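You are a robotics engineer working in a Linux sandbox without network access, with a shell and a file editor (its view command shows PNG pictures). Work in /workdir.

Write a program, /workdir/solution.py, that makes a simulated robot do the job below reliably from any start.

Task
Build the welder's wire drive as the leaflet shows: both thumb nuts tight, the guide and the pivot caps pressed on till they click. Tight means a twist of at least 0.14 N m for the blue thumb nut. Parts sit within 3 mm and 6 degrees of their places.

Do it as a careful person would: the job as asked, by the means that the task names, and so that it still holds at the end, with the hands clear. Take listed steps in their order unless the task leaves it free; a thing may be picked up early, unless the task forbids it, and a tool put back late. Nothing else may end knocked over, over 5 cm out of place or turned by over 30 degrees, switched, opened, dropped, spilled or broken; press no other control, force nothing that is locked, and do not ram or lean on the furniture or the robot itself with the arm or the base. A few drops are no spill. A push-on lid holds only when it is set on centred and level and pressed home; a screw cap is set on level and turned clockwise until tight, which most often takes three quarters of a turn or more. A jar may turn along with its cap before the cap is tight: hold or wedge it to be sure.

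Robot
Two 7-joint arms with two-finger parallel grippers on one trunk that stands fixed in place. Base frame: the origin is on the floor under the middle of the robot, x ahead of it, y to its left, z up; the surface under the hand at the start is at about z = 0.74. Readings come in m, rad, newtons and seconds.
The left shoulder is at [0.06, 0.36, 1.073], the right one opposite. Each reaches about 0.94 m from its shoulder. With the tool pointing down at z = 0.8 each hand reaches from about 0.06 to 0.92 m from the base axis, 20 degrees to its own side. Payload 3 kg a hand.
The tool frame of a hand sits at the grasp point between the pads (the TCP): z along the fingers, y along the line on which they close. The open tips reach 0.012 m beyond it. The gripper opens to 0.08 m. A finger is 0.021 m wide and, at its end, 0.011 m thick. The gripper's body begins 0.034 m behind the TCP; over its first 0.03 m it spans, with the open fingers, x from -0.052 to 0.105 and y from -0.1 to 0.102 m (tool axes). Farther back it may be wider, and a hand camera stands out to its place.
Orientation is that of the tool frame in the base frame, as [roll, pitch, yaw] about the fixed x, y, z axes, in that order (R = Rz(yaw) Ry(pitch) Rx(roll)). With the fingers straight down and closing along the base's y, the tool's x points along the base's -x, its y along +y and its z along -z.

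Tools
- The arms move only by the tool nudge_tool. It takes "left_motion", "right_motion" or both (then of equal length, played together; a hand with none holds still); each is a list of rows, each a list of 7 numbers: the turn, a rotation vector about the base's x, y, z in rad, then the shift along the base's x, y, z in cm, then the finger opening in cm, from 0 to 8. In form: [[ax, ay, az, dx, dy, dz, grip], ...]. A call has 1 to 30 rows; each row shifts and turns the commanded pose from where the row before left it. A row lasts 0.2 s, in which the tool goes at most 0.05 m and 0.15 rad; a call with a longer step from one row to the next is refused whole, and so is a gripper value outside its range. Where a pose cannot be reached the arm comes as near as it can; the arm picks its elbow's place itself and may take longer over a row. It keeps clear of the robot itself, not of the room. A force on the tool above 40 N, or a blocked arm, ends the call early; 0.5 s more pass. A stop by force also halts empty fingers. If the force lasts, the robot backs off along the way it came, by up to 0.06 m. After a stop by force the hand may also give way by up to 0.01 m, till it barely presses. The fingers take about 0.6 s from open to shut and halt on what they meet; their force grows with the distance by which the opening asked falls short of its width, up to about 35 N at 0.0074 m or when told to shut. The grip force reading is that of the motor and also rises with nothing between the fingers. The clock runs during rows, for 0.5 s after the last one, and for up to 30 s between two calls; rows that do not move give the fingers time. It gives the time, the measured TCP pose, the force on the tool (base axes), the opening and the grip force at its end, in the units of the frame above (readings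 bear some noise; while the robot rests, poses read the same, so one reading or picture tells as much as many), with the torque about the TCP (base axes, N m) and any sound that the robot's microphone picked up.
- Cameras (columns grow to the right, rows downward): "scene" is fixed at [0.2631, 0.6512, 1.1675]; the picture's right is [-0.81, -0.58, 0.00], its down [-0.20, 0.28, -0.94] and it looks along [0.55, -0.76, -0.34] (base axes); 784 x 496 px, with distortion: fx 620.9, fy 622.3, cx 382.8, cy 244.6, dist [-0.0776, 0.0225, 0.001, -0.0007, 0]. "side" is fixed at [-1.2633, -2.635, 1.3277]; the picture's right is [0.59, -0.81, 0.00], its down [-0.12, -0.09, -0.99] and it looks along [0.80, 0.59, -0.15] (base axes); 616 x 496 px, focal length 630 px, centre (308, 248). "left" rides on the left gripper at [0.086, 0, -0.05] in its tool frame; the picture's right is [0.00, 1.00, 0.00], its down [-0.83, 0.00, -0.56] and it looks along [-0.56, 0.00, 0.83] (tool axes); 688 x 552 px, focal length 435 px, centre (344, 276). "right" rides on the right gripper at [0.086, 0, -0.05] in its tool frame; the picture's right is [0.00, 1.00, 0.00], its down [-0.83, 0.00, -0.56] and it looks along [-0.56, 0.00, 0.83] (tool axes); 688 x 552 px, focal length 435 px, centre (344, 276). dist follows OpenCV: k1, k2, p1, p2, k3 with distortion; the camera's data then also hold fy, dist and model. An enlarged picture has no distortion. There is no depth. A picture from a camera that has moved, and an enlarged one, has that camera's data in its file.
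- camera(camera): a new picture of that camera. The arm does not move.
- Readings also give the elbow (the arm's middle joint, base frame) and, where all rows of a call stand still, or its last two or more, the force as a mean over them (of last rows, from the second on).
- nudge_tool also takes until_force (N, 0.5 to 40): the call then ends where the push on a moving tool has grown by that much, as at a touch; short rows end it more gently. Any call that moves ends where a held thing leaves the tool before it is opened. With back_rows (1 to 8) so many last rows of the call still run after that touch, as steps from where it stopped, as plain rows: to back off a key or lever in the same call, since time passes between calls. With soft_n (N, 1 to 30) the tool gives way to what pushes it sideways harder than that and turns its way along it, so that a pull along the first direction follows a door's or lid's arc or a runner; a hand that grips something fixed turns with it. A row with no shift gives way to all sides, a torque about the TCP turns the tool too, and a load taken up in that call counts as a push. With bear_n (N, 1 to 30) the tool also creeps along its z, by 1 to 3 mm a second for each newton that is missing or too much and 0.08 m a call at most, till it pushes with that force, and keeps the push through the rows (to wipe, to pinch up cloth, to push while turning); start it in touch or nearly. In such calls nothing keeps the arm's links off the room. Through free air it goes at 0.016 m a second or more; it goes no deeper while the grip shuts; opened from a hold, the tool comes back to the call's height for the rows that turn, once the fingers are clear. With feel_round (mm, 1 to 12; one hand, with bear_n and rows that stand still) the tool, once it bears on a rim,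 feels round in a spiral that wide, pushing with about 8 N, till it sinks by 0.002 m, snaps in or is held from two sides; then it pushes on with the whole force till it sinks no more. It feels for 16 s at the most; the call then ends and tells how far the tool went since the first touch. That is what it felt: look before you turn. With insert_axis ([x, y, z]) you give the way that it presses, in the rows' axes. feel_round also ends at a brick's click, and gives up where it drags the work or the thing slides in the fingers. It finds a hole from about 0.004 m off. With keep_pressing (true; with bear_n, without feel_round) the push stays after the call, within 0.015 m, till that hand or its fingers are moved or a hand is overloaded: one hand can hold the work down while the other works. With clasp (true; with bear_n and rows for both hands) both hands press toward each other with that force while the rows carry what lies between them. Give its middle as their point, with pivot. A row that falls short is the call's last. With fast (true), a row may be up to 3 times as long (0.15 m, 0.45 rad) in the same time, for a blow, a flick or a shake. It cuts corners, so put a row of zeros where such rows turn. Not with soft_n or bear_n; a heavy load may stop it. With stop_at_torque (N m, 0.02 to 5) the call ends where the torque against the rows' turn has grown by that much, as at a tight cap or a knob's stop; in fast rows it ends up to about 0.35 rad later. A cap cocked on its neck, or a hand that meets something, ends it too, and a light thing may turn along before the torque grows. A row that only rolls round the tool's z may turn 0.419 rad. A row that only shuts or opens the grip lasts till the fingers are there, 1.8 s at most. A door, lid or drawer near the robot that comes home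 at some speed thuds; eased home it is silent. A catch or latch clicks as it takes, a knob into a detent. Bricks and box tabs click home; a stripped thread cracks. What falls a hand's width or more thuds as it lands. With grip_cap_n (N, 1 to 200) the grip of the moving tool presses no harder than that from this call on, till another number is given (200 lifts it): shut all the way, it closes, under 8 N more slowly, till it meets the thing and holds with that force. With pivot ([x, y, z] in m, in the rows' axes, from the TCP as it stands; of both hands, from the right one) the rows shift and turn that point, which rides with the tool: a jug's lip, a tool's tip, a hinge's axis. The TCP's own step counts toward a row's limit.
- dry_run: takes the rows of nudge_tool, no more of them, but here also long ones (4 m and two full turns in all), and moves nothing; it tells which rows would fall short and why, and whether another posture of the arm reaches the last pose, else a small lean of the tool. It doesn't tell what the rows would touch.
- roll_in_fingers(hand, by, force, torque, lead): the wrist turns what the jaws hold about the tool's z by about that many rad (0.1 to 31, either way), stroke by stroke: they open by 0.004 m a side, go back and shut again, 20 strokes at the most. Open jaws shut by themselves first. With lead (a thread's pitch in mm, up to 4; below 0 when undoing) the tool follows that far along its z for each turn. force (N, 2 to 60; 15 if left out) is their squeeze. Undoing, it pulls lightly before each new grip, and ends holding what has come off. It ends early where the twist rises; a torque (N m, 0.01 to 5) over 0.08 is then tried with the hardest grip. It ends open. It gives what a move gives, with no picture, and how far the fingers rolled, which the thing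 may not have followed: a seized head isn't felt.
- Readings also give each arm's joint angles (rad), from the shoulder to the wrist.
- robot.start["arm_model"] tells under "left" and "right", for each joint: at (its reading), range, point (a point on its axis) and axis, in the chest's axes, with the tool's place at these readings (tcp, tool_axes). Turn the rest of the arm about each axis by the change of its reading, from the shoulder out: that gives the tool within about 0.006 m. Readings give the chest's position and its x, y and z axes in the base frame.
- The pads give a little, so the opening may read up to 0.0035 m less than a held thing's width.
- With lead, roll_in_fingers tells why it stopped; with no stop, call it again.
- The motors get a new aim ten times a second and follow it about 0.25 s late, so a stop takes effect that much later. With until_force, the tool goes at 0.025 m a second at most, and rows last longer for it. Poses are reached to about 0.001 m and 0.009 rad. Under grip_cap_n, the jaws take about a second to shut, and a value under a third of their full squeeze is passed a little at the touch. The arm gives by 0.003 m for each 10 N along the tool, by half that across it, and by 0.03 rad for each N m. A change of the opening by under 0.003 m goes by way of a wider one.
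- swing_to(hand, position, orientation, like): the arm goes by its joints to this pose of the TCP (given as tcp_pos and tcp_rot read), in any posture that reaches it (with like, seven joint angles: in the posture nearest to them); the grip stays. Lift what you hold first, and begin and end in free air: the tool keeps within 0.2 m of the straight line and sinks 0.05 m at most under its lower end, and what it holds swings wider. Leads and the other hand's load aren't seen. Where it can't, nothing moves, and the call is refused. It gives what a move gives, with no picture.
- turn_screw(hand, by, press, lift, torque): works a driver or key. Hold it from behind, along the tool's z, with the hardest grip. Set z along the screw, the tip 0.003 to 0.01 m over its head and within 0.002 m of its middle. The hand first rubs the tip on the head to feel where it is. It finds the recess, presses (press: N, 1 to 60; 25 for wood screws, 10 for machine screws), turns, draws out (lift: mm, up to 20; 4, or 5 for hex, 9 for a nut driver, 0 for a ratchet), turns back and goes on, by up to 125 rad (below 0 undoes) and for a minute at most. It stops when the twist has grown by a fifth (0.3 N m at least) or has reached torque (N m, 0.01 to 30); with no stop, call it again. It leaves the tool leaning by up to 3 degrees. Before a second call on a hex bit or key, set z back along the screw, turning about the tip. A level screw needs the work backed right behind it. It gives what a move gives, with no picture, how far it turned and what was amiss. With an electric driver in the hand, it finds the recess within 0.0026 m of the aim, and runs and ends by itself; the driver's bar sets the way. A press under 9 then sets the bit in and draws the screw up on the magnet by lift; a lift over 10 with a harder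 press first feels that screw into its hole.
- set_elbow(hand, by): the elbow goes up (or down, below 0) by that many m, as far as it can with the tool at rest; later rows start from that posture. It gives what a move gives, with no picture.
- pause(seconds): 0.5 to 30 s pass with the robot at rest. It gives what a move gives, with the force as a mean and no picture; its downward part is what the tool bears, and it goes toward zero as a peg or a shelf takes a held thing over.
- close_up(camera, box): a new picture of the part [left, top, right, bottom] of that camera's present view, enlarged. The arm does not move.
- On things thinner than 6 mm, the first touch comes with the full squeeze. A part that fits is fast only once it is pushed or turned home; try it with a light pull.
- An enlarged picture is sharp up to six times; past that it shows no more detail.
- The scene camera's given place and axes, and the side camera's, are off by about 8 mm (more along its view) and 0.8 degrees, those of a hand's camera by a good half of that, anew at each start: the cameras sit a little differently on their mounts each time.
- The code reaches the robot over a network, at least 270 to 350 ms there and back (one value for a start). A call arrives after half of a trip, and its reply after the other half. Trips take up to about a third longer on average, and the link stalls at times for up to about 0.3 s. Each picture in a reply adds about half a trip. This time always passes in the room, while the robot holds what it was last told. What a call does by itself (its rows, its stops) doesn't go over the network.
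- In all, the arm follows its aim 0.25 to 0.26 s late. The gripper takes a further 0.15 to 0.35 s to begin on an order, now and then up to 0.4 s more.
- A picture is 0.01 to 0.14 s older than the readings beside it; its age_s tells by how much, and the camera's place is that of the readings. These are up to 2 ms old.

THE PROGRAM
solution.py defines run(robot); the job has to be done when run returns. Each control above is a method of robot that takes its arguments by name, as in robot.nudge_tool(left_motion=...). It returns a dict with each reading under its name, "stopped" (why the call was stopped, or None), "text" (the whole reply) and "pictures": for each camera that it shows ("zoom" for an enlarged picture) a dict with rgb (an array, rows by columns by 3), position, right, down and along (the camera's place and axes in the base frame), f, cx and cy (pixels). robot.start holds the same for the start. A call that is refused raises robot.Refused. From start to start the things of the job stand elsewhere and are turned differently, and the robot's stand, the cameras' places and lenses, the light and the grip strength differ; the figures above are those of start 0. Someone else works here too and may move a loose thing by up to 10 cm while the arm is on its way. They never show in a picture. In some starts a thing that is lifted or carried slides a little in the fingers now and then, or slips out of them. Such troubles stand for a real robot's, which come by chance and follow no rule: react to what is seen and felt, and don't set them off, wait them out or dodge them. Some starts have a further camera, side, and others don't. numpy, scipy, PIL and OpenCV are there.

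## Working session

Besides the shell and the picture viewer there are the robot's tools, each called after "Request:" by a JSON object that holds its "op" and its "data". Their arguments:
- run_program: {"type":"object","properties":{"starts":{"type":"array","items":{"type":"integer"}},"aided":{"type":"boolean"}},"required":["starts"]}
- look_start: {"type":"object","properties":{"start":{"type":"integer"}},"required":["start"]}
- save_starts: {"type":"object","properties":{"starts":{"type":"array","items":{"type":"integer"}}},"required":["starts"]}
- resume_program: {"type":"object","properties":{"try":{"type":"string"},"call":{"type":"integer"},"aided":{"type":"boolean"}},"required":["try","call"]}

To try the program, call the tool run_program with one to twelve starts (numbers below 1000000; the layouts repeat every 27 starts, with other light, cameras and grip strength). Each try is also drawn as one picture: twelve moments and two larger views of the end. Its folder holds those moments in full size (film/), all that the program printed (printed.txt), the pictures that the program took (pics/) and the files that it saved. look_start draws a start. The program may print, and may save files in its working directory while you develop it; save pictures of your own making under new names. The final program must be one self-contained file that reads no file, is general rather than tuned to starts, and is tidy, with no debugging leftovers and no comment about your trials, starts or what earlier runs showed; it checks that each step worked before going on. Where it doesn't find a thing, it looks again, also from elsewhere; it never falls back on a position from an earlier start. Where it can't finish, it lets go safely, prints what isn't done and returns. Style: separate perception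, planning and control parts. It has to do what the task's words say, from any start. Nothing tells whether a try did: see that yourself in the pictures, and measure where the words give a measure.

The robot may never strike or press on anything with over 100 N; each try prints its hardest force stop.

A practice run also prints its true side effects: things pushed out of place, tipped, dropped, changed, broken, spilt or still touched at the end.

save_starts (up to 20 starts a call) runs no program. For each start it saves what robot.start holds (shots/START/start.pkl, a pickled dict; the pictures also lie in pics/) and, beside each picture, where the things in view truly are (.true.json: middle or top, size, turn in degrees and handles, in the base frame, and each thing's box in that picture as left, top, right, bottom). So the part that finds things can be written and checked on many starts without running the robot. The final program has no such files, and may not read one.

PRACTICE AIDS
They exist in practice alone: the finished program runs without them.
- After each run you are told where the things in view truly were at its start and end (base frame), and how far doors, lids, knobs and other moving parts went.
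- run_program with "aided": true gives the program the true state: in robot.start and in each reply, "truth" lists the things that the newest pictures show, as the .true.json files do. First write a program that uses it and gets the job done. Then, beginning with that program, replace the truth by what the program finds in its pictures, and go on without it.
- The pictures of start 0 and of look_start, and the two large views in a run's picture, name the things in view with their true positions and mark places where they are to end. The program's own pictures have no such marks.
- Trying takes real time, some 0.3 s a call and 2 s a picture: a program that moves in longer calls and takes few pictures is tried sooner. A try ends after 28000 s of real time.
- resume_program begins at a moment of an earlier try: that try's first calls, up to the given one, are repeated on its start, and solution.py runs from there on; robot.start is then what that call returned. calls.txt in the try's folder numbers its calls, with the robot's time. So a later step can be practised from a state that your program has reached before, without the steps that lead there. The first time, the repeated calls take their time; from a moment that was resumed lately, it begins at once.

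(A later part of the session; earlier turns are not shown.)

```bash
cd /workdir; cat src/c_plan.py
```

```text
# ======================================================================================
# Planning
# ======================================================================================

REACH_MARGIN = 7 * MM
LEAST_CLEARANCE, GOOD_CLEARANCE = 1.2 * MM, 5 * MM
LEANS = np.array([0, -4, 4, -8, 8, -12, 12, -16, 16, -20, 20, -24, -28, -32, -36, -40]) * DEG
STAGING_COST = 1.6
LONGEST_PULL = 35 * MM
CARRY_MARGIN = 13 * MM
STEEPEST_LEAN, TIPPING_ROOM, TIPPING_DROPS = -60 * DEG, 20 * MM, (0.0, 4 * MM, 8 * MM)
TIPPING_YAWS = {"left": np.array([-120, -100, -140]) * DEG, "right": np.array([120, 100, 140]) * DEG}


def bearing(side, point):
    offset = point - SHOULDER[side]
    return np.arctan2(offset[1], offset[0])


def yaw_limits(side, point):
    return bearing(side, point) + np.array(YAW_RANGE[side]) + [0.25, -0.25]


def reach_to_spare(side, pose):
    """By how much the arm is short of its full stretch in this pose."""
    along = pose.axes[:, 2]
    flange = pose.pos - WRIST_TO_TCP * along - SHOULDER[side]
    axial = flange @ along
    return ARM_LENGTH - np.hypot(axial, norm(flange - axial * along) - WRIST_OFFSET)


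def within_reach(side, pose, margin):
    """The pose, drawn toward the shoulder as far as the arm needs."""
    inward = rot_z(bearing(side, pose.pos))[:, 0] * -1
    for _ in range(3):
        pose = pose.shifted(inward * max(0.0, margin - reach_to_spare(side, pose)))
    return pose


def viewpoint(side, point, distance, turn, lean):
    """A pose in which the hand's camera looks at the point; `turn` counts from the arm's bearing."""
    pose = ToolPose(np.zeros(3), np.clip(bearing(side, point) + turn, *yaw_limits(side, point)), lean)
    return within_reach(side, pose.shifted(point - pose.axes @ (CAMERA_AT + distance * CAMERA_ALONG)), 0.02)


def examining_poses(side, point):
    """Poses for pictures of a point from both sides, and from as steeply above as the arm reaches."""
    steep = np.interp(norm((point - SHOULDER[side]) * LEVEL), (0.68, 0.84), (-28, 0))
    return [viewpoint(side, point, 0.2, turn * DEG, lean * DEG) for turn, lean in ((70, 0), (0, steep), (-70, 0))]


def park_pose(side):
    return ToolPose(SHOULDER[side] + [0.42, np.sign(SHOULDER[side][1]) * 0.05, -0.09])


def can_work(side, pose):
    """Whether the arm reaches this pose, and stays clear of the other one at rest."""
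    other = park_pose("right" if side == "left" else "left").pos
    hand = np.array([pose.pos, pose.pos - WRIST_TO_TCP * pose.axes[:, 2]])
    return reach_to_spare(side, pose) > REACH_MARGIN and norm((hand - other) * LEVEL).min() > 0.24


@cache
def hand_bars(opening):
    """The fingers and the gripper's body as bars along the closing line, which is always level:
    rows of (x, y, z, half length) in the tool frame."""
    fingers = [(x, sign * (opening + thickness) / 2, z, thickness / 2) for z, thickness in FINGER_PROFILE
               for x in np.linspace(-FINGER_HALF_WIDTH, FINGER_HALF_WIDTH, 5) for sign in (-1, 1)]
    body = [(x, 0, z, half) for half, corners in BODY_PROFILES for start, end in zip(corners, corners[1:])
            for x, z in np.linspace(start, end, int(norm(np.subtract(end, start)) / (7 * MM)) + 2)]
    return np.array(fingers + body)


def bars_beside(pose, bars, obstacles):
    """The level gap between each bar of a hand and each cylinder, and the bars' middles."""
    middles = pose.pos + bars[:, :3] @ pose.axes.T
    across, along, _ = np.abs(pose.local(middles)[:, None] - pose.local(obstacles[:, :3])).transpose(2, 0, 1)
    return np.hypot(across, np.maximum(along - bars[:, 3:], 0.0)) - obstacles[:, 3], middles


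def clearance(pose, bars, obstacles):
    """The least gap between a hand and upright cylinders that it comes down on from above.
    Heights are known better than places, so a gap in height counts for more."""
    beside, middles = bars_beside(pose, bars, obstacles)
    return np.maximum(beside, 2.5 * (middles[:, 2:] - obstacles[:, 2])).min(initial=1.0)


def bars_ahead(pose, bars):
    """How far ahead of the robot each bar of a hand reaches."""
    return pose.pos[0] + bars[:, :3] @ pose.axes[0] + bars[:, 3] * abs(pose.axes[0, 1])


def grip_pose(part_pose, grip, yaw, lean):
    """The hand's pose that holds the part this way. A leaning finger has its lowest corner at
    the grip's height, near the part's middle."""
    pose = ToolPose(part_pose.place(grip.middle + (grip.tips + FINGER_HALF_WIDTH * abs(np.sin(lean))) * UP), yaw, lean)
    return pose.shifted(rot_z(yaw)[:, 0] * 7 * MM * np.sin(lean) - TIP * pose.axes[:, 2])


def grip_options(side, bench, obstacles, part_pose, grip, lean):
    """The free and reachable poses of a hand on a part at this pose, each with a cost that grows as it
    comes near obstacles, out beyond the far edge of the work, or close to a pose that has failed."""
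    low, high = yaw_limits(side, part_pose.pos)
    step, phase = (10 * DEG, 0.0) if grip.angle is None else (np.pi, part_pose.yaw + grip.angle + grip.askew)
    hand, far_edge = hand_bars(grip.opening), bench.far_edge
    near = obstacles[(norm(obstacles[:, :2] - part_pose.pos[:2]) < 0.15 + obstacles[:, 3])
                     & (obstacles[:, 2] > part_pose.pos[2] + 0.5 * MM)]
    options = []
    for yaw in phase + step * np.arange(np.ceil((low - phase) / step), np.floor((high - phase) / step) + 1):
        pose = grip_pose(part_pose, grip, yaw, lean)
        if can_work(side, pose) and (gap := clearance(pose, hand, near)) > LEAST_CLEARANCE:
            options.append((pose, max(0.0, GOOD_CLEARANCE - gap) / (2 * MM) + 4 * bench.failures_at(pose)
                            + max(0.0, bars_ahead(pose, hand).max() - far_edge) / (40 * MM)))
    return options


@dataclass
class Transfer:
    """How a hand takes a part from one pose to another, which may be its seat. A fallen part that
    is tipped up on the way has no target pose."""
    cost: float
    part: Part
    side: str
    grip: Grip
    pick: ToolPose
    place: ToolPose
    target: Pose | None
    to_seat: bool


def plan_transfer(side, bench, part, source, target, exact, limit=np.inf):
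    """The best way, cheaper than the limit, for a hand to take the part from the source pose to the
    target; or None. Only grips that don't turn the part are `exact` enough for a seat."""
    kind, obstacles, best = part.kind, bench.obstacles(but=part), None
    released = target.raised(SEATED if exact and kind is GEAR else 0.0)  # the hand just clears the tall pins
    for lean, (rank, grip) in product(LEANS, enumerate(kind.grips)):
        base = abs(lean) / (8 * DEG) * ({ROLL: 1.6, NUT: 2.5}.get(kind, 1) if exact else 1)
        base += 2 * (rank > 0) + abs(grip.askew) / (15 * DEG)
        if base > limit or (exact and grip.askew):
            continue
        picks = grip_options(side, bench, obstacles, source, grip, lean)
        places = grip_options(side, bench, obstacles, released, replace(grip, askew=0.0), lean) if picks else []
        for (pick_pose, pick_cost), (place, place_cost) in product(picks, places):
            turn = place.yaw - pick_pose.yaw
            if not kind.period or abs(wrap(source.yaw + grip.askew + turn - target.yaw, kind.period)) < DEG:
                cost = base + pick_cost + place_cost + 0.1 * abs(turn) + style_cost(side, kind, target, place)
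                if cost < limit:
                    best, limit = Transfer(cost, part, side, grip, pick_pose, place, target, exact), cost
    return best


def style_cost(side, kind, target, place):
    """An arm is best held with its roller under the camera, and a nut with the wrist wound back."""
    if kind is ARM:
        return 0.5 * (1 + np.cos(place.yaw - target.yaw))
    if kind is NUT:
        return 0.3 * (yaw_limits(side, target.pos)[1] - place.yaw)
    return 0.1 * abs(place.yaw - bearing(side, target.pos))


def free_spots(bench, part, count=8):
    """Level places with room for the part and a hand, the best for both arms first."""
    spots = bench.spots(12 * MM, 0.0)
    spots = spots[spots[:, 2] < bench.plate.pos[2] - MM]
    obstacles = bench.obstacles(but=part)
    gaps = norm(spots[:, None, :2] - obstacles[:, :2]) - obstacles[:, 3]
    room = np.where(obstacles[:, 2] > spots[:, None, 2] + MM, gaps, 1.0).min(axis=1)
    to_edge, size = bench.to_board_edge(spots), part.kind.radius
    stretch = sum(np.maximum(0.0, norm(spots[:, :2] - shoulder[:2]) - 0.77) for shoulder in SHOULDER.values())
    merit = np.minimum(room - size, 22 * MM) + 0.3 * np.minimum(to_edge - size, 15 * MM) - 0.6 * stretch
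    merit -= 6 * MM * (spots[:, 2] < bench.board.pos[2] - MM)
    merit[(room < size + 4 * MM) | (to_edge < size + 2 * MM)] = -np.inf
    chosen = []
    while len(chosen) < count and merit.max() > -np.inf:
        chosen.append(spots[merit.argmax()])
        merit[norm(spots - chosen[-1]) < 25 * MM] = -np.inf
    return chosen


def poses_at(spot, kind):
    yaws = np.arange(0, max(kind.period, 1e-3), 30 * DEG)
    return [Pose(spot - rot_z(yaw) @ kind.middle, yaw) for yaw in yaws]


def tipping_picks(bench, kind, source, obstacles):
    """The ways to take a fallen part, as (side, grip, pose, cost). A hand that has to turn it
    comes with its camera toward the part's top."""
    turn_up = kind.fall.turn_up
    leans = np.array([30, 20, 10] if turn_up > 68 * DEG else [20, 10, 0] if turn_up else [20, 10, 0, -10, -20, -30]) * DEG
    for side, (rank, grip), lean in product(SHOULDER, enumerate(kind.grips), leans):
        if not turn_up or (not grip.angle and lean - turn_up >= STEEPEST_LEAN):
            for pose, cost in grip_options(side, bench, obstacles, source, grip, lean):
                if not turn_up or kind.fall.upside_down or np.cos(pose.yaw - source.yaw) < -0.9:
                    too_steep = max(0.0, LEANS.min() - lean + turn_up)
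                    yield side, grip, pose, cost + 0.5 * rank + abs(lean) / (16 * DEG) + too_steep / (8 * DEG)


def tipped_pose(part, pick_pose, spot, yaw):
    """The pose in which a hand that took a fallen part has tipped it up, and has it touch this spot."""
    pose = ToolPose(spot, yaw, pick_pose.lean - part.kind.fall.turn_up)
    turn = pose.axes @ pick_pose.axes.T
    origin, centre = (turn @ (point - pick_pose.pos) for point in (part.pose.pos, part.centre))
    return pose.shifted(-np.r_[centre[:2], origin[2] - extent(part.kind, -turn[2] @ rot_z(part.pose.yaw))])


def plan_tipping(bench, part, source, limit):
    """The best way, cheaper than the limit, to tip a fallen part up: a hand takes it from the source
    pose and leans over backward at a free spot. If the hand needs room, it lets go from a little higher."""
    kind, obstacles = part.kind, bench.obstacles(but=part)
    picks = sorted(tipping_picks(bench, kind, source, obstacles), key=lambda way: way[3])
    spots, best = free_spots(bench, part) if picks else [], None
    for (side, grip, pick_pose, pick_cost), (rank, spot), drop in product(picks, enumerate(spots), TIPPING_DROPS):
        base = pick_cost + 0.1 * rank + drop / (3 * MM)
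        for turn in TIPPING_YAWS[side] if base < limit else ():
            place = tipped_pose(Part(kind, source), pick_pose, spot + drop * UP, bearing(side, spot) + turn)
            poses = (place, replace(place.raised(TIPPING_ROOM), lean=pick_pose.lean))
            things = np.r_[obstacles, [[*spot[:2], bench.table_z, 1.0]]]
            gap = min(clearance(pose, hand_bars(grip.opening), things) for pose in poses)
            cost = base + 0.1 * abs(place.yaw - pick_pose.yaw) + max(0.0, 2 * GOOD_CLEARANCE - gap) / (4 * MM)
            if cost < limit and gap > GOOD_CLEARANCE and all(can_work(side, pose) for pose in poses):
                best, limit = Transfer(cost, part, side, grip, pick_pose, place, None, False), cost
    return best


def plan_next_move(builder, bench, seat, parts):
    """The next transfer that brings one of the parts toward this seat: the builder's own to the seat,
    one that tips a fallen part up, or one to a spot that suits these better. None if there is no way."""
    def plan_onward(part, source, limit):
        if part.kind.fall:
            return plan_tipping(bench, part, source, limit)
        return plan_transfer(builder, bench, part, source, seat.on(bench.plate), True, limit)

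    best, least = None, np.inf
    for part in parts:
        best = plan_onward(part, part.pose, least) or best
        least = best.cost if best else least
    for part in parts if least > STAGING_COST else ():
        for rank, spot in enumerate(free_spots(bench, part)):
            for pose in poses_at(spot, part.kind) if rank < 3 or best is None else ():
                cost = STAGING_COST + 0.2 * rank
                onward = plan_onward(part, pose, least - cost)
                for side in SHOULDER if onward else ():
                    limit = (least - cost - onward.cost) / 0.4
                    if staging := plan_transfer(side, bench, part, part.pose, pose, False, limit):
                        best, least = staging, cost + onward.cost + 0.4 * staging.cost
    return best


def rough_grips(kind):
    """Grips across the whole of a part from every side, at its middle or off it, low or high; each with a cost."""
    low = max(2.5 * MM, kind.height / 2 - 8 * MM)
    for angle, off, tips in product(np.arange(0, 180, 15) * DEG, (0, -6 * MM, 6 * MM), (low, low + 5 * MM)):
        along, across, _ = rot_z(angle).T
        left, right = extent(kind, across), extent(kind, -across)
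        x, y, _ = (kind.middle @ along + off) * along + (left - right) / 2 * across
        cost = (left + right) / (20 * MM) + (abs(off) + tips - low) / (4 * MM)
        yield Grip(left + right, tips, x, angle, aside=y, rough=True), cost


def plan_rescue(bench, parts):
    """A transfer that gets one of these parts out of a tight place with any grip at all; or None."""
    for part in parts:
        obstacles, leans = bench.obstacles(but=part), np.arange(-40, 31, 10) * DEG
        picks = [(base + cost + abs(lean) / (30 * DEG), side, grip, pose)
                 for side, (grip, base), lean in product(SHOULDER, rough_grips(part.kind), leans)
                 for pose, cost in grip_options(side, bench, obstacles, part.pose, grip, lean)]
        picks.sort(key=lambda way: way[0])
        for (cost, side, grip, pick_pose), spot in product(picks, free_spots(bench, part)):
            if places := grip_options(side, bench, obstacles, Pose(spot), Grip(grip.width, grip.tips), pick_pose.lean):
                place, _ = min(places, key=lambda option: option[1] + 0.1 * abs(option[0].yaw - pick_pose.yaw))
                yaw = part.pose.yaw + place.yaw - pick_pose.yaw
                return Transfer(cost, part, side, grip, pick_pose, place, Pose(spot - rot_z(yaw) @ grip.middle, yaw), False)
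    return None


def plan_clearing(bench, parts):
    """A transfer that takes a close neighbour of these parts out of their way; or None."""
    pairs = [(gap_between(part.bulk, other.bulk), part, other) for part, other in product(parts, bench.loose)]
    for gap, part, other in sorted(pairs, key=lambda pair: pair[0]):
        if other is not part and gap < 40 * MM:
            spots = [spot for spot in free_spots(bench, other) if norm(spot - part.centre) > 0.1]
            plans = [plan_transfer(side, bench, other, other.pose, pose, False)
                     for side, spot in product(SHOULDER, spots[:3]) for pose in poses_at(spot, other.kind)]
            if any(plans):
                return min(filter(None, plans), key=lambda plan: plan.cost)
    return None


def plan_route(bench, kind, start, goal):
    """Where a carried part had best turn its way, so that it passes over few things and edges."""
    things = np.concatenate([placed_bulk(PLATE_BULK, bench.plate), *(part.bulk for part in bench.loose)])

    def risk(one, other):
        points = np.linspace(one, other, 24)
        gaps = (norm(points[:, None, :2] - things[:, :2]) - things[:, 3]).min(axis=1)
        over = np.clip(1 - (np.stack([gaps, bench.to_board_edge(points)]) - kind.radius) / (15 * MM), 0, 1)
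        return norm((other - one)[:2]) * (1 + [4, 2] @ over).mean()

    return min([(start + goal) / 2, *bench.spots(25 * MM, 30 * MM)], key=lambda via: risk(start, via) + risk(via, goal))


def passing_height(bench, hold, pose):
    """The least height at which a hand and its part pass over what stands near this pose.
    Behind the work, where the leaflet stands, they keep higher."""
    part, hand, obstacles = hold.part_at(pose), hand_bars(hold.grip.width), bench.obstacles()
    bulk = placed_bulk(hold.kind.bulk, part)
    beside, middles = bars_beside(pose, hand, obstacles)
    gaps = np.r_[beside, norm(bulk[:, None, :2] - obstacles[:, :2]) - bulk[:, 3:] - obstacles[:, 3]]
    ahead = np.r_[bars_ahead(pose, hand), bulk[:, 0]]
    floor = np.maximum(bench.board.pos[2], bench.table_z + 1.5 * np.minimum(ahead - bench.far_edge, 0.1))
    tops = np.maximum(((gaps < CARRY_MARGIN) * obstacles[:, 2]).max(axis=1), floor)
    return pose.pos[2] + (tops - np.r_[middles[:, 2], np.full(len(bulk), part.pos[2])]).max() + CARRY_MARGIN


def plan_carry(side, bench, hold, start, goal):
    """A hand's poses from over one pose to over another. They keep the part low, so that its fall is
    short if it slips."""
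    ends = [hold.part_at(pose).place(hold.kind.middle) for pose in (start, goal)]
    via = plan_route(bench, hold.kind, *ends)
    lengths = np.cumsum([0, norm((via - ends[0])[:2]), norm((ends[1] - via)[:2])]) + [0, MM, 2 * MM]
    count = int(np.ceil(max(lengths[-1] / (20 * MM), abs(goal.yaw - start.yaw) / TURN_STEP)))
    poses = []
    for share in np.linspace(0, 1, 2 * count + 1):
        pose = start.blend(goal, share)
        middle = [np.interp(share * lengths[-1], lengths, values) for values in zip(ends[0], via, ends[1])]
        onto_route = (middle - hold.part_at(pose).place(hold.kind.middle)) * LEVEL
        poses.append(within_reach(side, pose.shifted(onto_route), 2 * MM))
    heights = maximum_filter1d([passing_height(bench, hold, pose) for pose in poses], 5)
    return [pose.raised(height - pose.pos[2]) for pose, height in zip(poses[::2], heights[::2])]


def plan_pull(side, bench):
    """The hand's pose on a shaft, and the shift that brings all seats within the reach of an
    upright hand; None if they are already, or if the plate can't be drawn nearer."""
    plate = bench.plate
    upright = [grip_pose(seat.on(plate), seat.kind.grips[0], 0, 0) for seat in SEATS]
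    lack = REACH_MARGIN - min(reach_to_spare(side, pose) for pose in upright)
    shift = -min(lack + 8 * MM, LONGEST_PULL) * rot_z(bearing(side, plate.pos))[:, 0]
    others = np.concatenate([placed_bulk(BOARD_BULK, bench.board), *(part.bulk for part in bench.loose)])
    if lack < 0 or gap_between(placed_bulk(PLATE_BULK, Pose(plate.pos + shift, plate.yaw)), others) < 10 * MM:
        return None
    options = [(cost + abs(lean) / (8 * DEG) + abs(np.cos(pose.yaw - bearing(side, plate.pos))), pose)
               for seat, lean in product(SEATS[:2], LEANS[:7])
               for pose, cost in grip_options(side, bench, bench.obstacles(), seat.on(plate), SHAFT_GRIP, lean)]
    return (min(options, key=lambda option: option[0])[1], shift) if options else None


def turning_range(side, axis, grip, lean, obstacles):
    """The widest span of yaws (high, low) through which a hand can turn a part on this axis."""
    hand, spans = hand_bars(grip.opening), [[]]
    for yaw in np.arange(*yaw_limits(side, axis.pos)[::-1], -5 * DEG):
        pose = grip_pose(axis, grip, yaw, lean)
        if can_work(side, pose) and clearance(pose, hand, obstacles) > LEAST_CLEARANCE:
            spans[-1].append(yaw)
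        else:
            spans.append([])
    span = max(spans, key=len) or [0.0]
    return span[0], span[-1]
```

```bash
cd /workdir; cat src/e_job.py
```

```text
# ======================================================================================
# The job
# ======================================================================================

# Viewpoints as (distance, turn from the arm's bearing, lean).
PLATE_VIEWS = ((0.28, 0, 0), (0.21, 80, 0), (0.24, -50, 0), (0.20, -115, -10), (0.27, -180, -30), (0.22, -180, -5))
BOARD_VIEWS = ((0.34, 0, -12), (0.23, -70, 0), (0.23, 85, 0), (0.26, 175, -25))
SEARCH_POINTS = ((0.72, 0.26), (0.72, 0.08), (0.72, 0.42), (0.62, 0.2), (0.82, 0.2))
NUT_TORQUE = 0.2
MESHING_SWING = 11 * DEG
MOST_TRIES, MOST_DEAD_ENDS = 18, 2


class Job:
    def __init__(self, robot):
        self.robot = robot
        self.hands = {side: Hand(robot, side) for side in SHOULDER}
        self.builder = self.helper = self.at_work = self.bench = None

    @property
    def travel_z(self):
        return (self.bench.plate.pos[2] if self.bench else TABLE_Z + PLATE_HEIGHT) + 96 * MM

    def hands_nearest(self, point):
        return sorted(self.hands.values(), key=lambda hand: norm(SHOULDER[hand.side] - point))

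    def go(self, hand, pose, opening=None):
        """Takes a hand over a pose, once the other one is out of its way."""
        for other in self.hands.values():
            if other is not hand and norm(other.pos - park_pose(other.side).pos) > 0.03:
                other.travel(park_pose(other.side), self.travel_z)
        self.at_work = hand
        hand.travel(pose.at_least(self.travel_z), self.travel_z, opening)

    def view_of(self, hand, point, distance, turn, lean):
        self.go(hand, viewpoint(hand.side, point, distance, turn * DEG, lean * DEG))
        return hand.look()

    def views_round(self, sides):
        """Pictures of the table from one place after another."""
        for x, y in SEARCH_POINTS:
            for side in sides:
                point = np.array([x, y * np.sign(SHOULDER[side][1]), TABLE_Z])
                yield self.view_of(self.hands[side], point, 0.38, 0, -10)

    def first_views(self, sides):
        for side in sides:
            yield View(self.robot.start["pictures"][side], self.hands[side].mount)
        yield from self.views_round(sides)

    # ---- finding things

    def survey_plate(self):
        """Finds the plate, and calibrates the camera of the hand that is nearer to it."""
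        z = TABLE_Z + PLATE_HEIGHT
        for view in self.first_views(("left", "right")):
            plate, _ = find_plate(view, z, [], 9 * MM)
            if plate is None:
                continue
            self.builder, self.helper = self.hands_nearest(plate.pos)
            sightings = []
            for place in PLATE_VIEWS:
                view = self.view_of(self.builder, plate.pos, *place)
                seen, screws = find_plate(view, z, [], 12 * MM)
                if seen and norm(seen.pos - plate.pos) > 25 * MM:
                    plate, sightings = seen, []
                sightings += [(view.picture, screws)] * bool(seen)
            if len(sightings) >= 4:
                mount, plate, residual = calibrate_on_plate(sightings, plate)
                note("calibrated", mount[:3] / MM, mount[3:] / DEG, plate.pos / MM, plate.yaw / DEG, residual)
                if residual < 0.6:
                    self.builder.mount, self.bench = mount, Bench(plate)
                    return
        raise Setback("the drive plate wasn't found")

    def survey_board(self):
        """Finds the board with its parts, and calibrates the helper's camera on them."""
        z, bench = self.bench.table_z + BOARD_HEIGHT, self.bench
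        for view in self.first_views((self.helper.side, self.builder.side)):
            board, _ = find_board(view, z)
            for _ in range(3 if board else 0):
                view = self.view_of(self.helper, board.pos, *BOARD_VIEWS[0])
                bench.board, whole = find_board(view, z)
                board = bench.board or board
                if whole:
                    parts = find_parts(view, grid_round(board.pos, 0.17, 1.2 * MM), bench.unfitted())
                    views = [view] + [self.view_of(self.helper, board.pos, *place) for place in BOARD_VIEWS[1:]]
                    mount, residual = calibrate_on_parts([view.picture for view in views], parts)
                    note("calibrated", mount[:3] / MM, mount[3:] / DEG, len(parts), residual)
                    if residual < 0.8:
                        self.helper.mount = mount
                        for view in (views[-1], views[0]):
                            self.take_stock(View(view.picture, mount))
                        return
        raise Setback("the parts board wasn't found")

    def take_stock(self, view):
        """Takes the board's pose from this picture, and lists the parts that stand on it."""
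        bench = self.bench
        board, whole = find_board(view, bench.board.pos[2])
        bench.board = board if whole else bench.board
        places = bench.places()
        for part in find_parts(view, places[np.abs(places[:, 2] - bench.board.pos[2]) < MM], bench.unfitted()):
            if bench.may_be_missing(part):
                bench.loose.append(part)
        note("stock", bench)

    def examine(self, suspect):
        """Looks at what may be a part from close by and from three sides, and lists the part if it is one."""
        middle, views = suspect.centre, []
        hand = self.hands_nearest(middle)[0]
        for pose in examining_poses(hand.side, middle):
            self.go(hand, pose)
            views.append(hand.zoom(middle, suspect.kind.radius + 28 * MM))
        part = identify(views, suspect.kind.standing, middle, self.bench)
        note("EXAMINED", suspect.kind, middle / MM, "is", part and part.kind, part and part.pose.pos / MM)
        if part:
            self.bench.loose.append(part)

    def search_parts(self):
        """Looks for the missing parts: first where a hand was last at work, then all over the table."""
        bench, hand, examined = self.bench, self.at_work, []
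        spot = bench.on_surface(hand.pos)
        views = chain((self.view_of(hand, spot, 0.27, turn, 0) for turn in (0, 80)),
                      (self.view_of(self.helper, bench.board.pos, 0.38, *place[1:]) for place in BOARD_VIEWS[:2]),
                      (self.view_of(self.builder, bench.plate.pos, 0.32, *place[1:]) for place in PLATE_VIEWS[:4]),
                      self.views_round([self.builder.side]), self.views_round([self.helper.side]))
        for view in views:
            board, whole = find_board(view, bench.board.pos[2])
            if whole and norm(board.pos - bench.board.pos) > 15 * MM:
                bench.board, bench.loose = board, []
            fresh = (part for part in find_suspects(view, bench) if bench.may_be_missing(part) and not part.is_among(examined))
            for suspect in islice(fresh, 2):
                examined.append(suspect)
                self.examine(suspect)
                if not bench.missing():
                    return

    def measure_plate(self, view):
        """Takes the plate's pose from its screws in this picture; tells whether that could be done."""
        bench = self.bench
        plate, screws = find_plate(view, bench.plate.pos[2], bench.fitted, 1.5 * MM, bench.plate)
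        if not plate or (plate_shift(plate, bench.plate) > 6 * MM and len(screws) < 3):
            return False
        note("plate", (plate.pos - bench.plate.pos) / MM, wrap(plate.yaw - bench.plate.yaw) / DEG)
        bench.plate = plate
        return True

    def follow_plate(self):
        """Measures the plate again from where the builder is, or else from elsewhere."""
        hand, middle = self.builder, self.bench.plate.pos
        views = chain([hand.look()], (self.view_of(hand, middle, far + 0.04, *place) for far, *place in PLATE_VIEWS),
                      self.views_round([hand.side]))
        if not any(self.measure_plate(view) for view in views):
            raise Setback("the drive plate isn't where it was")

    def look_for(self, hand, part, strictness):
        """The part's pose as the hand over it sees it; a setback if it has moved. One that was overlooked
        before, and has been found at the same place again, is only hidden from here."""
        bench, kind, known = self.bench, part.kind, part.pose
        seen = locate(hand.zoom_on(kind, known, 16 * MM), kind, lookalikes(kind, known), 12 * MM, strictness=strictness)
        if seen and norm(seen.pos - known.pos) < 4 * MM and (kind.fall or abs(seen.yaw - known.yaw) < 6 * DEG):
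            return known if kind.fall else seen
        if part.is_among((other for other in bench.overlooked if other.kind is kind), 3 * MM):
            return known
        bench.loose.remove(part)
        bench.overlooked.append(part)
        if seen and bench.is_on_pin(part):
            bench.loose.append(Part(kind, seen))
        raise Setback(f"the {kind.name} isn't where it was")

    # ---- taking and setting down

    def take(self, plan):
        """Grips a part as planned, after a look from above and another from close by."""
        hand, part, grip = self.hands[plan.side], plan.part, plan.grip
        self.go(hand, plan.pick, grip.opening)
        seen = self.look_for(hand, part, 0.9)
        goal = grip_pose(seen, grip, plan.pick.yaw + seen.yaw - part.pose.yaw, plan.pick.lean)
        part.pose = seen
        self.bench.failed_picks.append(goal)
        if hand.lower(goal.raised(GUIDE.height + 10 * MM - grip.tips), force=5, slow=0):
            self.bench.loose.remove(part)
            raise Setback(f"the hand met something over the {part.kind.name}")
        if not part.kind.fall:
            self.look_for(hand, part, 0.5)
        self.bench.loose.remove(part)
        if hand.lower(goal, force=5, slow=0) and hand.pos[2] > goal.pos[2] + 3 * MM:
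            raise Setback(f"the fingers met something beside the {part.kind.name}")
        hand.set_opening(0.0)
        if not hand.holds(grip):
            hand.set_opening(grip.opening)
            raise Setback(f"the {part.kind.name} wasn't gripped well")
        self.bench.failed_picks.pop()
        view = hand.zoom_on(part.kind, seen, 10 * MM)
        hand.hold, hand.last_seen, hand.last_sound = Hold.of(part, grip, hand.pose), (view, hand.pose), None
        note("hold", hand.hold.within.pos / MM, hand.hold.within.yaw / DEG)
        if (shift := self.bench.way_out(part)).any():
            hand.follow([(hand.pose.shifted(shift + MM * UP), 3 * MM)], until_force=10)
        if (part.kind.fall or grip.rough or shift.any()) and hand.lift(30 * MM, force=12):
            self.bench.failed_picks.append(goal)
            self.let_go(hand)
            raise Setback(f"the {part.kind.name} is stuck")

    def check_hold(self, hand):
        """Looks at the held part again, and allows for how far it has slid in the fingers."""
        hold = hand.hold
        if not hand.holds(hold.grip):
            raise Setback(f"the {hold.kind.name} has left the fingers")
        view = hand.zoom_on(hold.kind, hold.part_at(hand.pose), 10 * MM)
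        sunk, pitch, match = slide_in_hand(hold, *hand.last_seen, view)
        note("slide", sunk / MM, pitch / DEG, match)
        if abs(sunk) > 0.6 * MM:
            hold.within, hand.last_seen = hold.within.raised(-sunk), (view, hand.pose)
        if match < 0.25 or abs(pitch) > 5 * DEG:
            raise Setback(f"the {hold.kind.name} has turned in the fingers")

    def carry(self, hand, goal):
        """Brings the held part over the place where the hand is to set it down."""
        path = plan_carry(hand.side, self.bench, hand.hold, hand.pose, goal)
        note("path", [int(pose.pos[2] / MM) for pose in path])
        hand.go_along([(path[0], 15 * MM)] + [(pose, 25 * MM) for pose in path[1:]])

    def let_go(self, hand):
        hand.ease_off()
        hand.set_opening(replace(hand.hold.grip, askew=0.0).opening)
        hand.hold = None
        hand.travel(hand.pose.at_least(self.travel_z), self.travel_z)

    def set_down(self, hand, goal):
        """Lowers the held part till it stands, and lets go of it; gives the part as it should then stand."""
        hand.lower(goal.raised(-3 * MM), force=3, slow=12 * MM)
        part = Part(hand.hold.kind, hand.hold.part_at(hand.pose))
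        note("set down", (hand.pos - goal.pos) / MM)
        self.let_go(hand)
        return part

    def stage(self, plan):
        """Sets a part down where it can be taken better. One that may not stand upright has to be found anew."""
        hand, upright = self.hands[plan.side], not (plan.part.kind.fall or plan.grip.rough)
        self.take(plan)
        self.carry(hand, hand.hold.tool_at(plan.target, plan.place.yaw))
        if upright:
            self.check_hold(hand)
        part = self.set_down(hand, hand.hold.tool_at(plan.target, plan.place.yaw))
        if upright:
            self.bench.loose.append(Part(part.kind, replace(part.pose, pos=self.bench.on_surface(part.pose.pos))))

    def tip_up(self, plan):
        """Tips a fallen part back toward its foot and lets go of it; the next look shows how it stands."""
        hand, over = self.hands[plan.side], plan.place.raised(TIPPING_ROOM)
        self.take(plan)
        self.carry(hand, replace(over, lean=plan.pick.lean))
        hand.go_along([(replace(over, lean=plan.pick.lean), 15 * MM), (over, 15 * MM)])
        hand.lower(plan.place.raised(-2 * MM), force=2.5, slow=12 * MM)
        note("tipped", (hand.pos - plan.place.pos) / MM, hand.pose.lean / DEG)
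        self.let_go(hand)

    def empty_hands(self):
        """Puts what a hand still holds back where it was taken from. Unless that is on a pin, it has to be found anew."""
        for hand in self.hands.values():
            if hand.hold and hand.opening > 6 * MM:
                rise = passing_height(self.bench, hand.hold, hand.pose) - hand.pos[2]
                if rise > 5 * MM and hand.lift(rise, force=10):
                    part = Part(hand.hold.kind, hand.hold.part_at(hand.pose))
                    self.let_go(hand)
                else:
                    self.carry(hand, hand.hold.taken_at)
                    part = self.set_down(hand, hand.hold.taken_at)
                if self.bench.is_on_pin(part):
                    self.bench.loose.append(part)
            hand.hold = None

    # ---- fitting

    def height(self, seat):
        """How far the held part is over its seat."""
        return self.builder.hold.part_at(self.builder.pose).pos[2] - seat.on(self.bench.plate).pos[2]

    def draw_plate_near(self):
        """Draws the plate by a shaft toward the builder, if some seat is beyond its reach."""
        hand, bench = self.builder, self.bench
        if plan := plan_pull(hand.side, bench):
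            self.go(hand, plan[0], SHAFT_GRIP.opening)
            self.follow_plate()
        if plan := plan_pull(hand.side, bench):
            pose, shift = plan
            note("PULL", pose.pos / MM, pose.yaw / DEG, pose.lean / DEG, shift / MM)
            self.go(hand, pose, SHAFT_GRIP.opening)
            if not hand.lower(pose, force=5, slow=0):
                hand.set_opening(0.0)
                if hand.holds(SHAFT_GRIP):
                    hand.follow([(pose.shifted(shift), 3 * MM)], until_force=33)
                    bench.plate = Pose(bench.plate.pos + (hand.pos - pose.pos) * LEVEL, bench.plate.yaw)
                hand.set_opening(SHAFT_GRIP.opening)
            self.go(hand, hand.pose)
            self.follow_plate()

    def aim_at(self, seat, plan):
        """Brings the held part over its seat, as the plate shows from there; gives the hand's yaw."""
        hand, bench = self.builder, self.bench
        self.carry(hand, hand.hold.tool_at(plan.target, plan.place.yaw))
        view = hand.look()
        note("platescore", plate_score(view, bench.plate, bench.fitted))
        in_place = self.measure_plate(view) or is_plate_at(view, bench.plate, bench.fitted)
        if not in_place or norm(seat.on(bench.plate).pos - plan.target.pos) > 8 * MM:
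            self.empty_hands()
            self.go(hand, viewpoint(hand.side, bench.plate.pos, 0.32, 0.0, 0.0))
            self.follow_plate()
            raise Setback("the drive plate has moved")
        self.check_hold(hand)
        return hand.hold.tool_at(seat.on(bench.plate), plan.place.yaw).yaw

    def fit(self, seat, plan):
        """Takes a part and fits it. One that sticks on its pin, or has slipped off over it, is let go and looked at."""
        hand = self.builder
        self.take(plan)
        try:
            self.put_on(seat, self.aim_at(seat, plan))
            finished = True
        except Setback:
            if not self.is_left_at(seat):
                raise
            finished = seat.kind not in FASTENED
        self.let_go(hand)
        self.follow_plate()
        self.check_seat(seat, finished)

    def put_on(self, seat, yaw):
        if seat.kind is NUT:
            self.screw_on(seat, yaw)
        elif seat.kind in SNAPPING:
            self.slide_on(seat, yaw, seat.pin_length - 2.5 * MM)
            self.snap_in(seat)
        else:
            self.slide_on(seat, yaw, SEATED)

    def is_left_at(self, seat):
        hand = self.builder
        if not hand.hold or norm((hand.hold.part_at(hand.pose).pos - seat.on(self.bench.plate).pos) * LEVEL) > 8 * MM:
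            return False
        stuck = seat.kind not in FASTENED and self.height(seat) < seat.pin_length - ENGAGED
        return stuck or not hand.holds(hand.hold.grip)

    def seen_on_pin(self, seat):
        """The pose of a part on this seat's pin, as seen from one side after another; None if there is none."""
        hand, target, pose = self.builder, seat.on(self.bench.plate), None
        for turn in (None, 80, -50):
            if turn:
                self.go(hand, viewpoint(hand.side, target.pos, 0.2, turn * DEG, 0.0))
            seen = find_on_pin(hand.zoom_on(seat.kind, target, 15 * MM), seat, self.bench.plate)
            note("SEEN", seat.kind, seen and (seen.pos - target.pos)[2] / MM, seen and (seen.yaw - target.yaw) / DEG)
            pose = seen or pose
            if seen and is_seated(seen, target):
                break
        return pose

    def check_seat(self, seat, finished):
        """Sees that a part stays on its seat without the hand. One that is only halfway on counts as loose."""
        bench, pose = self.bench, self.seen_on_pin(seat)
        if pose is None:
            raise Setback(f"the {seat} isn't on its pin")
        if not (finished and is_seated(pose, seat.on(bench.plate))):
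            bench.loose.append(Part(seat.kind, pose))
            raise Setback(f"the {seat} isn't down on its seat")
        bench.fitted.append(seat)

    def slide_on(self, seat, yaw, deep_enough):
        """Lowers the held part over its pin. It feels for the pin, or turns the part past what it rests on."""
        hand, kind, target, swing = self.builder, seat.kind, seat.on(self.bench.plate), 0.0

        def is_down():
            return self.height(seat) < deep_enough or hand.clicked

        for attempt in range(8):
            goal = hand.hold.tool_at(replace(target, yaw=target.yaw + swing), yaw).raised(-3 * MM)
            hand.lower(goal, force=4, slow=seat.pin_length + 7 * MM)
            if not is_down() and self.height(seat) < seat.pin_length - ENGAGED:
                note("harder", self.height(seat) / MM)
                hand.work_down(goal, MESHING_SWING * (kind is PINION), force=9)
            if not hand.holds(hand.hold.grip) or (attempt in (1, 4) and not is_down()):
                self.check_hold(hand)
            height = self.height(seat)
            note("height", height / MM, "off", (hand.hold.part_at(hand.pose).pos - seat.on(self.bench.plate).pos)[:2] / MM)
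            if is_down():
                return
            if kind is PINION and height < 13 * MM:
                yaw += MESHING_SWING * (-1) ** attempt
                hand.lift(8 * MM, force=15)
            elif kind is ARM and height < 14 * MM:
                on_stop_pin = height < 9.5 * MM
                swing = np.clip(swing + 3 * DEG * np.sign(seat.x) * (1 if on_stop_pin else -1), -6 * DEG, 6 * DEG)
                hand.lift(5 * MM, force=15)
            else:
                hand.play(STILL * 5, bear_n=10, feel_round=3 + attempt // 2, insert_axis=[0, 0, -1])
                note("height", self.height(seat) / MM, "off", (hand.hold.part_at(hand.pose).pos - seat.on(self.bench.plate).pos)[:2] / MM)
                if is_down():
                    return
                if self.height(seat) < height - 2 * MM:
                    target.pos[:2] = hand.hold.part_at(hand.pose).pos[:2]
                else:
                    hand.lift(6 * MM, force=15)
        raise Setback(f"the {seat} won't go down")

    def snap_in(self, seat):
        """Presses the held part home and opens the fingers. If it pops off as they open, they grip it again."""
        hand = self.builder
        for _ in range(5):
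            self.press_home(seat)
            hand.set_opening(hand.hold.grip.opening)
            if hand.last_sound != "pop":
                return
            hand.set_opening(0.0)
        raise Setback(f"the {seat} won't stay on")

    def press_home(self, seat):
        """Presses harder and harder till the part clicks; without a click it has to stand a light pull."""
        hand = self.builder
        for force in (16, 23, 30):
            if not hand.clicked:
                hand.follow([(hand.pose.raised(-self.height(seat) - 16 * MM), 1.6 * MM)], until_force=force)
                note("pressed", self.height(seat) / MM)
        if not hand.clicked and not (self.height(seat) < SEATED and self.stands_a_pull()):
            raise Setback(f"the {seat} won't click")

    def stands_a_pull(self):
        hand = self.builder
        hand.last_sound = None
        held_back = hand.follow([(hand.pose.raised(5 * MM), 0.3 * MM)], until_force=3)
        return held_back and hand.holds(hand.hold.grip) and hand.last_sound != "pop"

    def screw_on(self, seat, yaw):
        """Turns the held nut down its stud, stroke by stroke, and tightens it."""
        hand, axis = self.builder, seat.on(self.bench.plate)
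        grip, lean, thread = hand.hold.grip, hand.hold.taken_at.lean, seat.pin_length
        hand.lower(hand.hold.tool_at(axis, yaw).raised(thread - 5 * MM), force=3, slow=10 * MM)
        note("height", self.height(seat) / MM, "off", (hand.hold.part_at(hand.pose).pos - axis.pos)[:2] / MM)
        high, low = turning_range(hand.side, axis, grip, lean, self.bench.obstacles())
        note("range", high / DEG, low / DEG)
        turned = 0.0
        while turned * THREAD_PITCH / (2 * np.pi) < 1.7 * thread:
            if not hand.holds(grip):
                raise Setback("the thumb nut has left the fingers")
            start = hand.pose
            stopped = hand.twist(low - start.yaw, THREAD_PITCH, stop_at_torque=0.15, bear_n=3)
            turned += max(start.yaw - hand.pose.yaw, 0.3)
            note("turned", turned / DEG, self.height(seat) / MM, "off", (hand.pos - axis.pos)[:2] / MM)
            if stopped and self.tighten():
                if turned * THREAD_PITCH / (2 * np.pi) > 0.5 * thread:
                    return
                break
            strain = 0.15 * MM * np.array(hand.reading("contact_force"))
            axis.pos[:2] += 0.6 * (hand.hold.part_at(hand.pose).pos + strain - axis.pos)[:2]
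            nut = axis.raised(max(0.0, thread - turned * THREAD_PITCH / (2 * np.pi)))
            self.grip_anew(nut, high)
        self.unscrew(turned, high, low)
        raise Setback(f"the {seat} won't screw down")

    def grip_anew(self, nut, yaw):
        """Opens the fingers, swings the hand round the nut to this yaw and grips it again."""
        hand, hold = self.builder, self.builder.hold
        hand.set_opening(hold.grip.opening)
        goal = grip_pose(nut, hold.grip, yaw, hold.taken_at.lean)
        if abs(goal.lean) < 2 * DEG:
            hand.twist(yaw - hand.pose.yaw, 0.0)
        hand.follow([(goal, 5 * MM)])
        hand.set_opening(0.0)
        hold.within = Hold.of(Part(NUT, nut), hold.grip, hand.pose).within

    def tighten(self):
        """Twists the nut on in small steps; tells whether it comes to bear the full torque at rest."""
        hand, torques = self.builder, []
        for _ in range(30):
            hand.twist(-0.03, THREAD_PITCH, settle=2)
            torques.append(hand.reading("moment")[2])
            note("torque", torques[-1], hand.pose.yaw / DEG)
            if sum(torques[-3:]) / 3 > NUT_TORQUE or torques[-1] > 1.35 * NUT_TORQUE:
                return True
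        return False

    def unscrew(self, angle, high, low):
        """Turns a nut that has jammed back off its stud."""
        hand = self.builder
        for _ in range(int(np.ceil(min(angle, 4 * np.pi) / (high - low))) + 1):
            self.grip_anew(hand.hold.part_at(hand.pose), low)
            hand.twist(high - low, THREAD_PITCH, stop_at_torque=0.5)

    # ---- the whole job

    def next_move(self, seat):
        """The next transfer for this seat. A part that has fallen over, or onto the plate, goes first."""
        bench = self.bench
        parts = [part for part in bench.loose if part.kind.standing is seat.kind]
        astray = [part for part in parts if part.kind.fall or part.pose.pos[2] > bench.plate.pos[2] - MM]
        for group in (astray, parts):
            plan = plan_next_move(self.builder.side, bench, seat, group)
            if plan := plan or plan_rescue(bench, group) or plan_clearing(bench, group):
                return plan
        return None

    def build(self, seat):
        """Brings a part to its seat. After a setback, or where no way shows, it looks again and starts anew."""
        bench, dead_ends = self.bench, 0
        for _ in range(MOST_TRIES):
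            try:
                self.empty_hands()
                if bench.missing():
                    self.search_parts()
                plan = self.next_move(seat)
                note("PLAN", seat.kind, plan)
                if plan is None:
                    if (dead_ends := dead_ends + 1) > MOST_DEAD_ENDS:
                        break
                    bench.loose = [part for part in bench.loose if part.kind.standing is not seat.kind]
                elif plan.to_seat:
                    return self.fit(seat, plan)
                elif plan.target:
                    self.stage(plan)
                else:
                    self.tip_up(plan)
            except Setback as setback:
                note("SETBACK", setback)
                print("Setback:", setback)
        raise Setback(f"no way was found to fit the {seat}")

    def mind_pop(self):
        """A part that was heard to pop off has to be fitted again."""
        hand, bench = self.builder, self.bench
        snapped = [seat for seat in bench.fitted if seat.kind in SNAPPING]
        if hand.popped_at is not None and snapped:
            seat = min(snapped, key=lambda seat: norm(seat.on(bench.plate).pos - hand.popped_at))
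            bench.fitted.remove(seat)
            with suppress(Setback):
                if pose := self.seen_on_pin(seat):
                    bench.loose.append(Part(seat.kind, pose))
        hand.popped_at = None

    def build_all(self):
        for _ in range(len(SEATS) + 3):
            for seat in self.open_seats()[:1]:
                self.build(seat)
                self.mind_pop()

    def open_seats(self):
        return [seat for seat in SEATS if not self.bench or seat not in self.bench.fitted]

    def stand_clear(self):
        """Sets down what is still held, and takes both hands back from the work."""
        with suppress(Setback):
            self.empty_hands()
        for hand in self.hands.values():
            with suppress(Setback):
                if hand.hold:
                    self.set_down(hand, hand.pose.raised(self.bench.table_z - hand.hold.part_at(hand.pose).pos[2]))
                hand.travel(park_pose(hand.side), self.travel_z)


def run(robot):
    job = Job(robot)
    try:
        job.survey_plate()
        job.survey_board()
        job.draw_plate_near()
        job.build_all()
    except Setback as setback:
        print("Stopped:", setback)
    finally:
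        job.stand_clear()
        for seat in job.open_seats():
            print("Not done:", seat)
```

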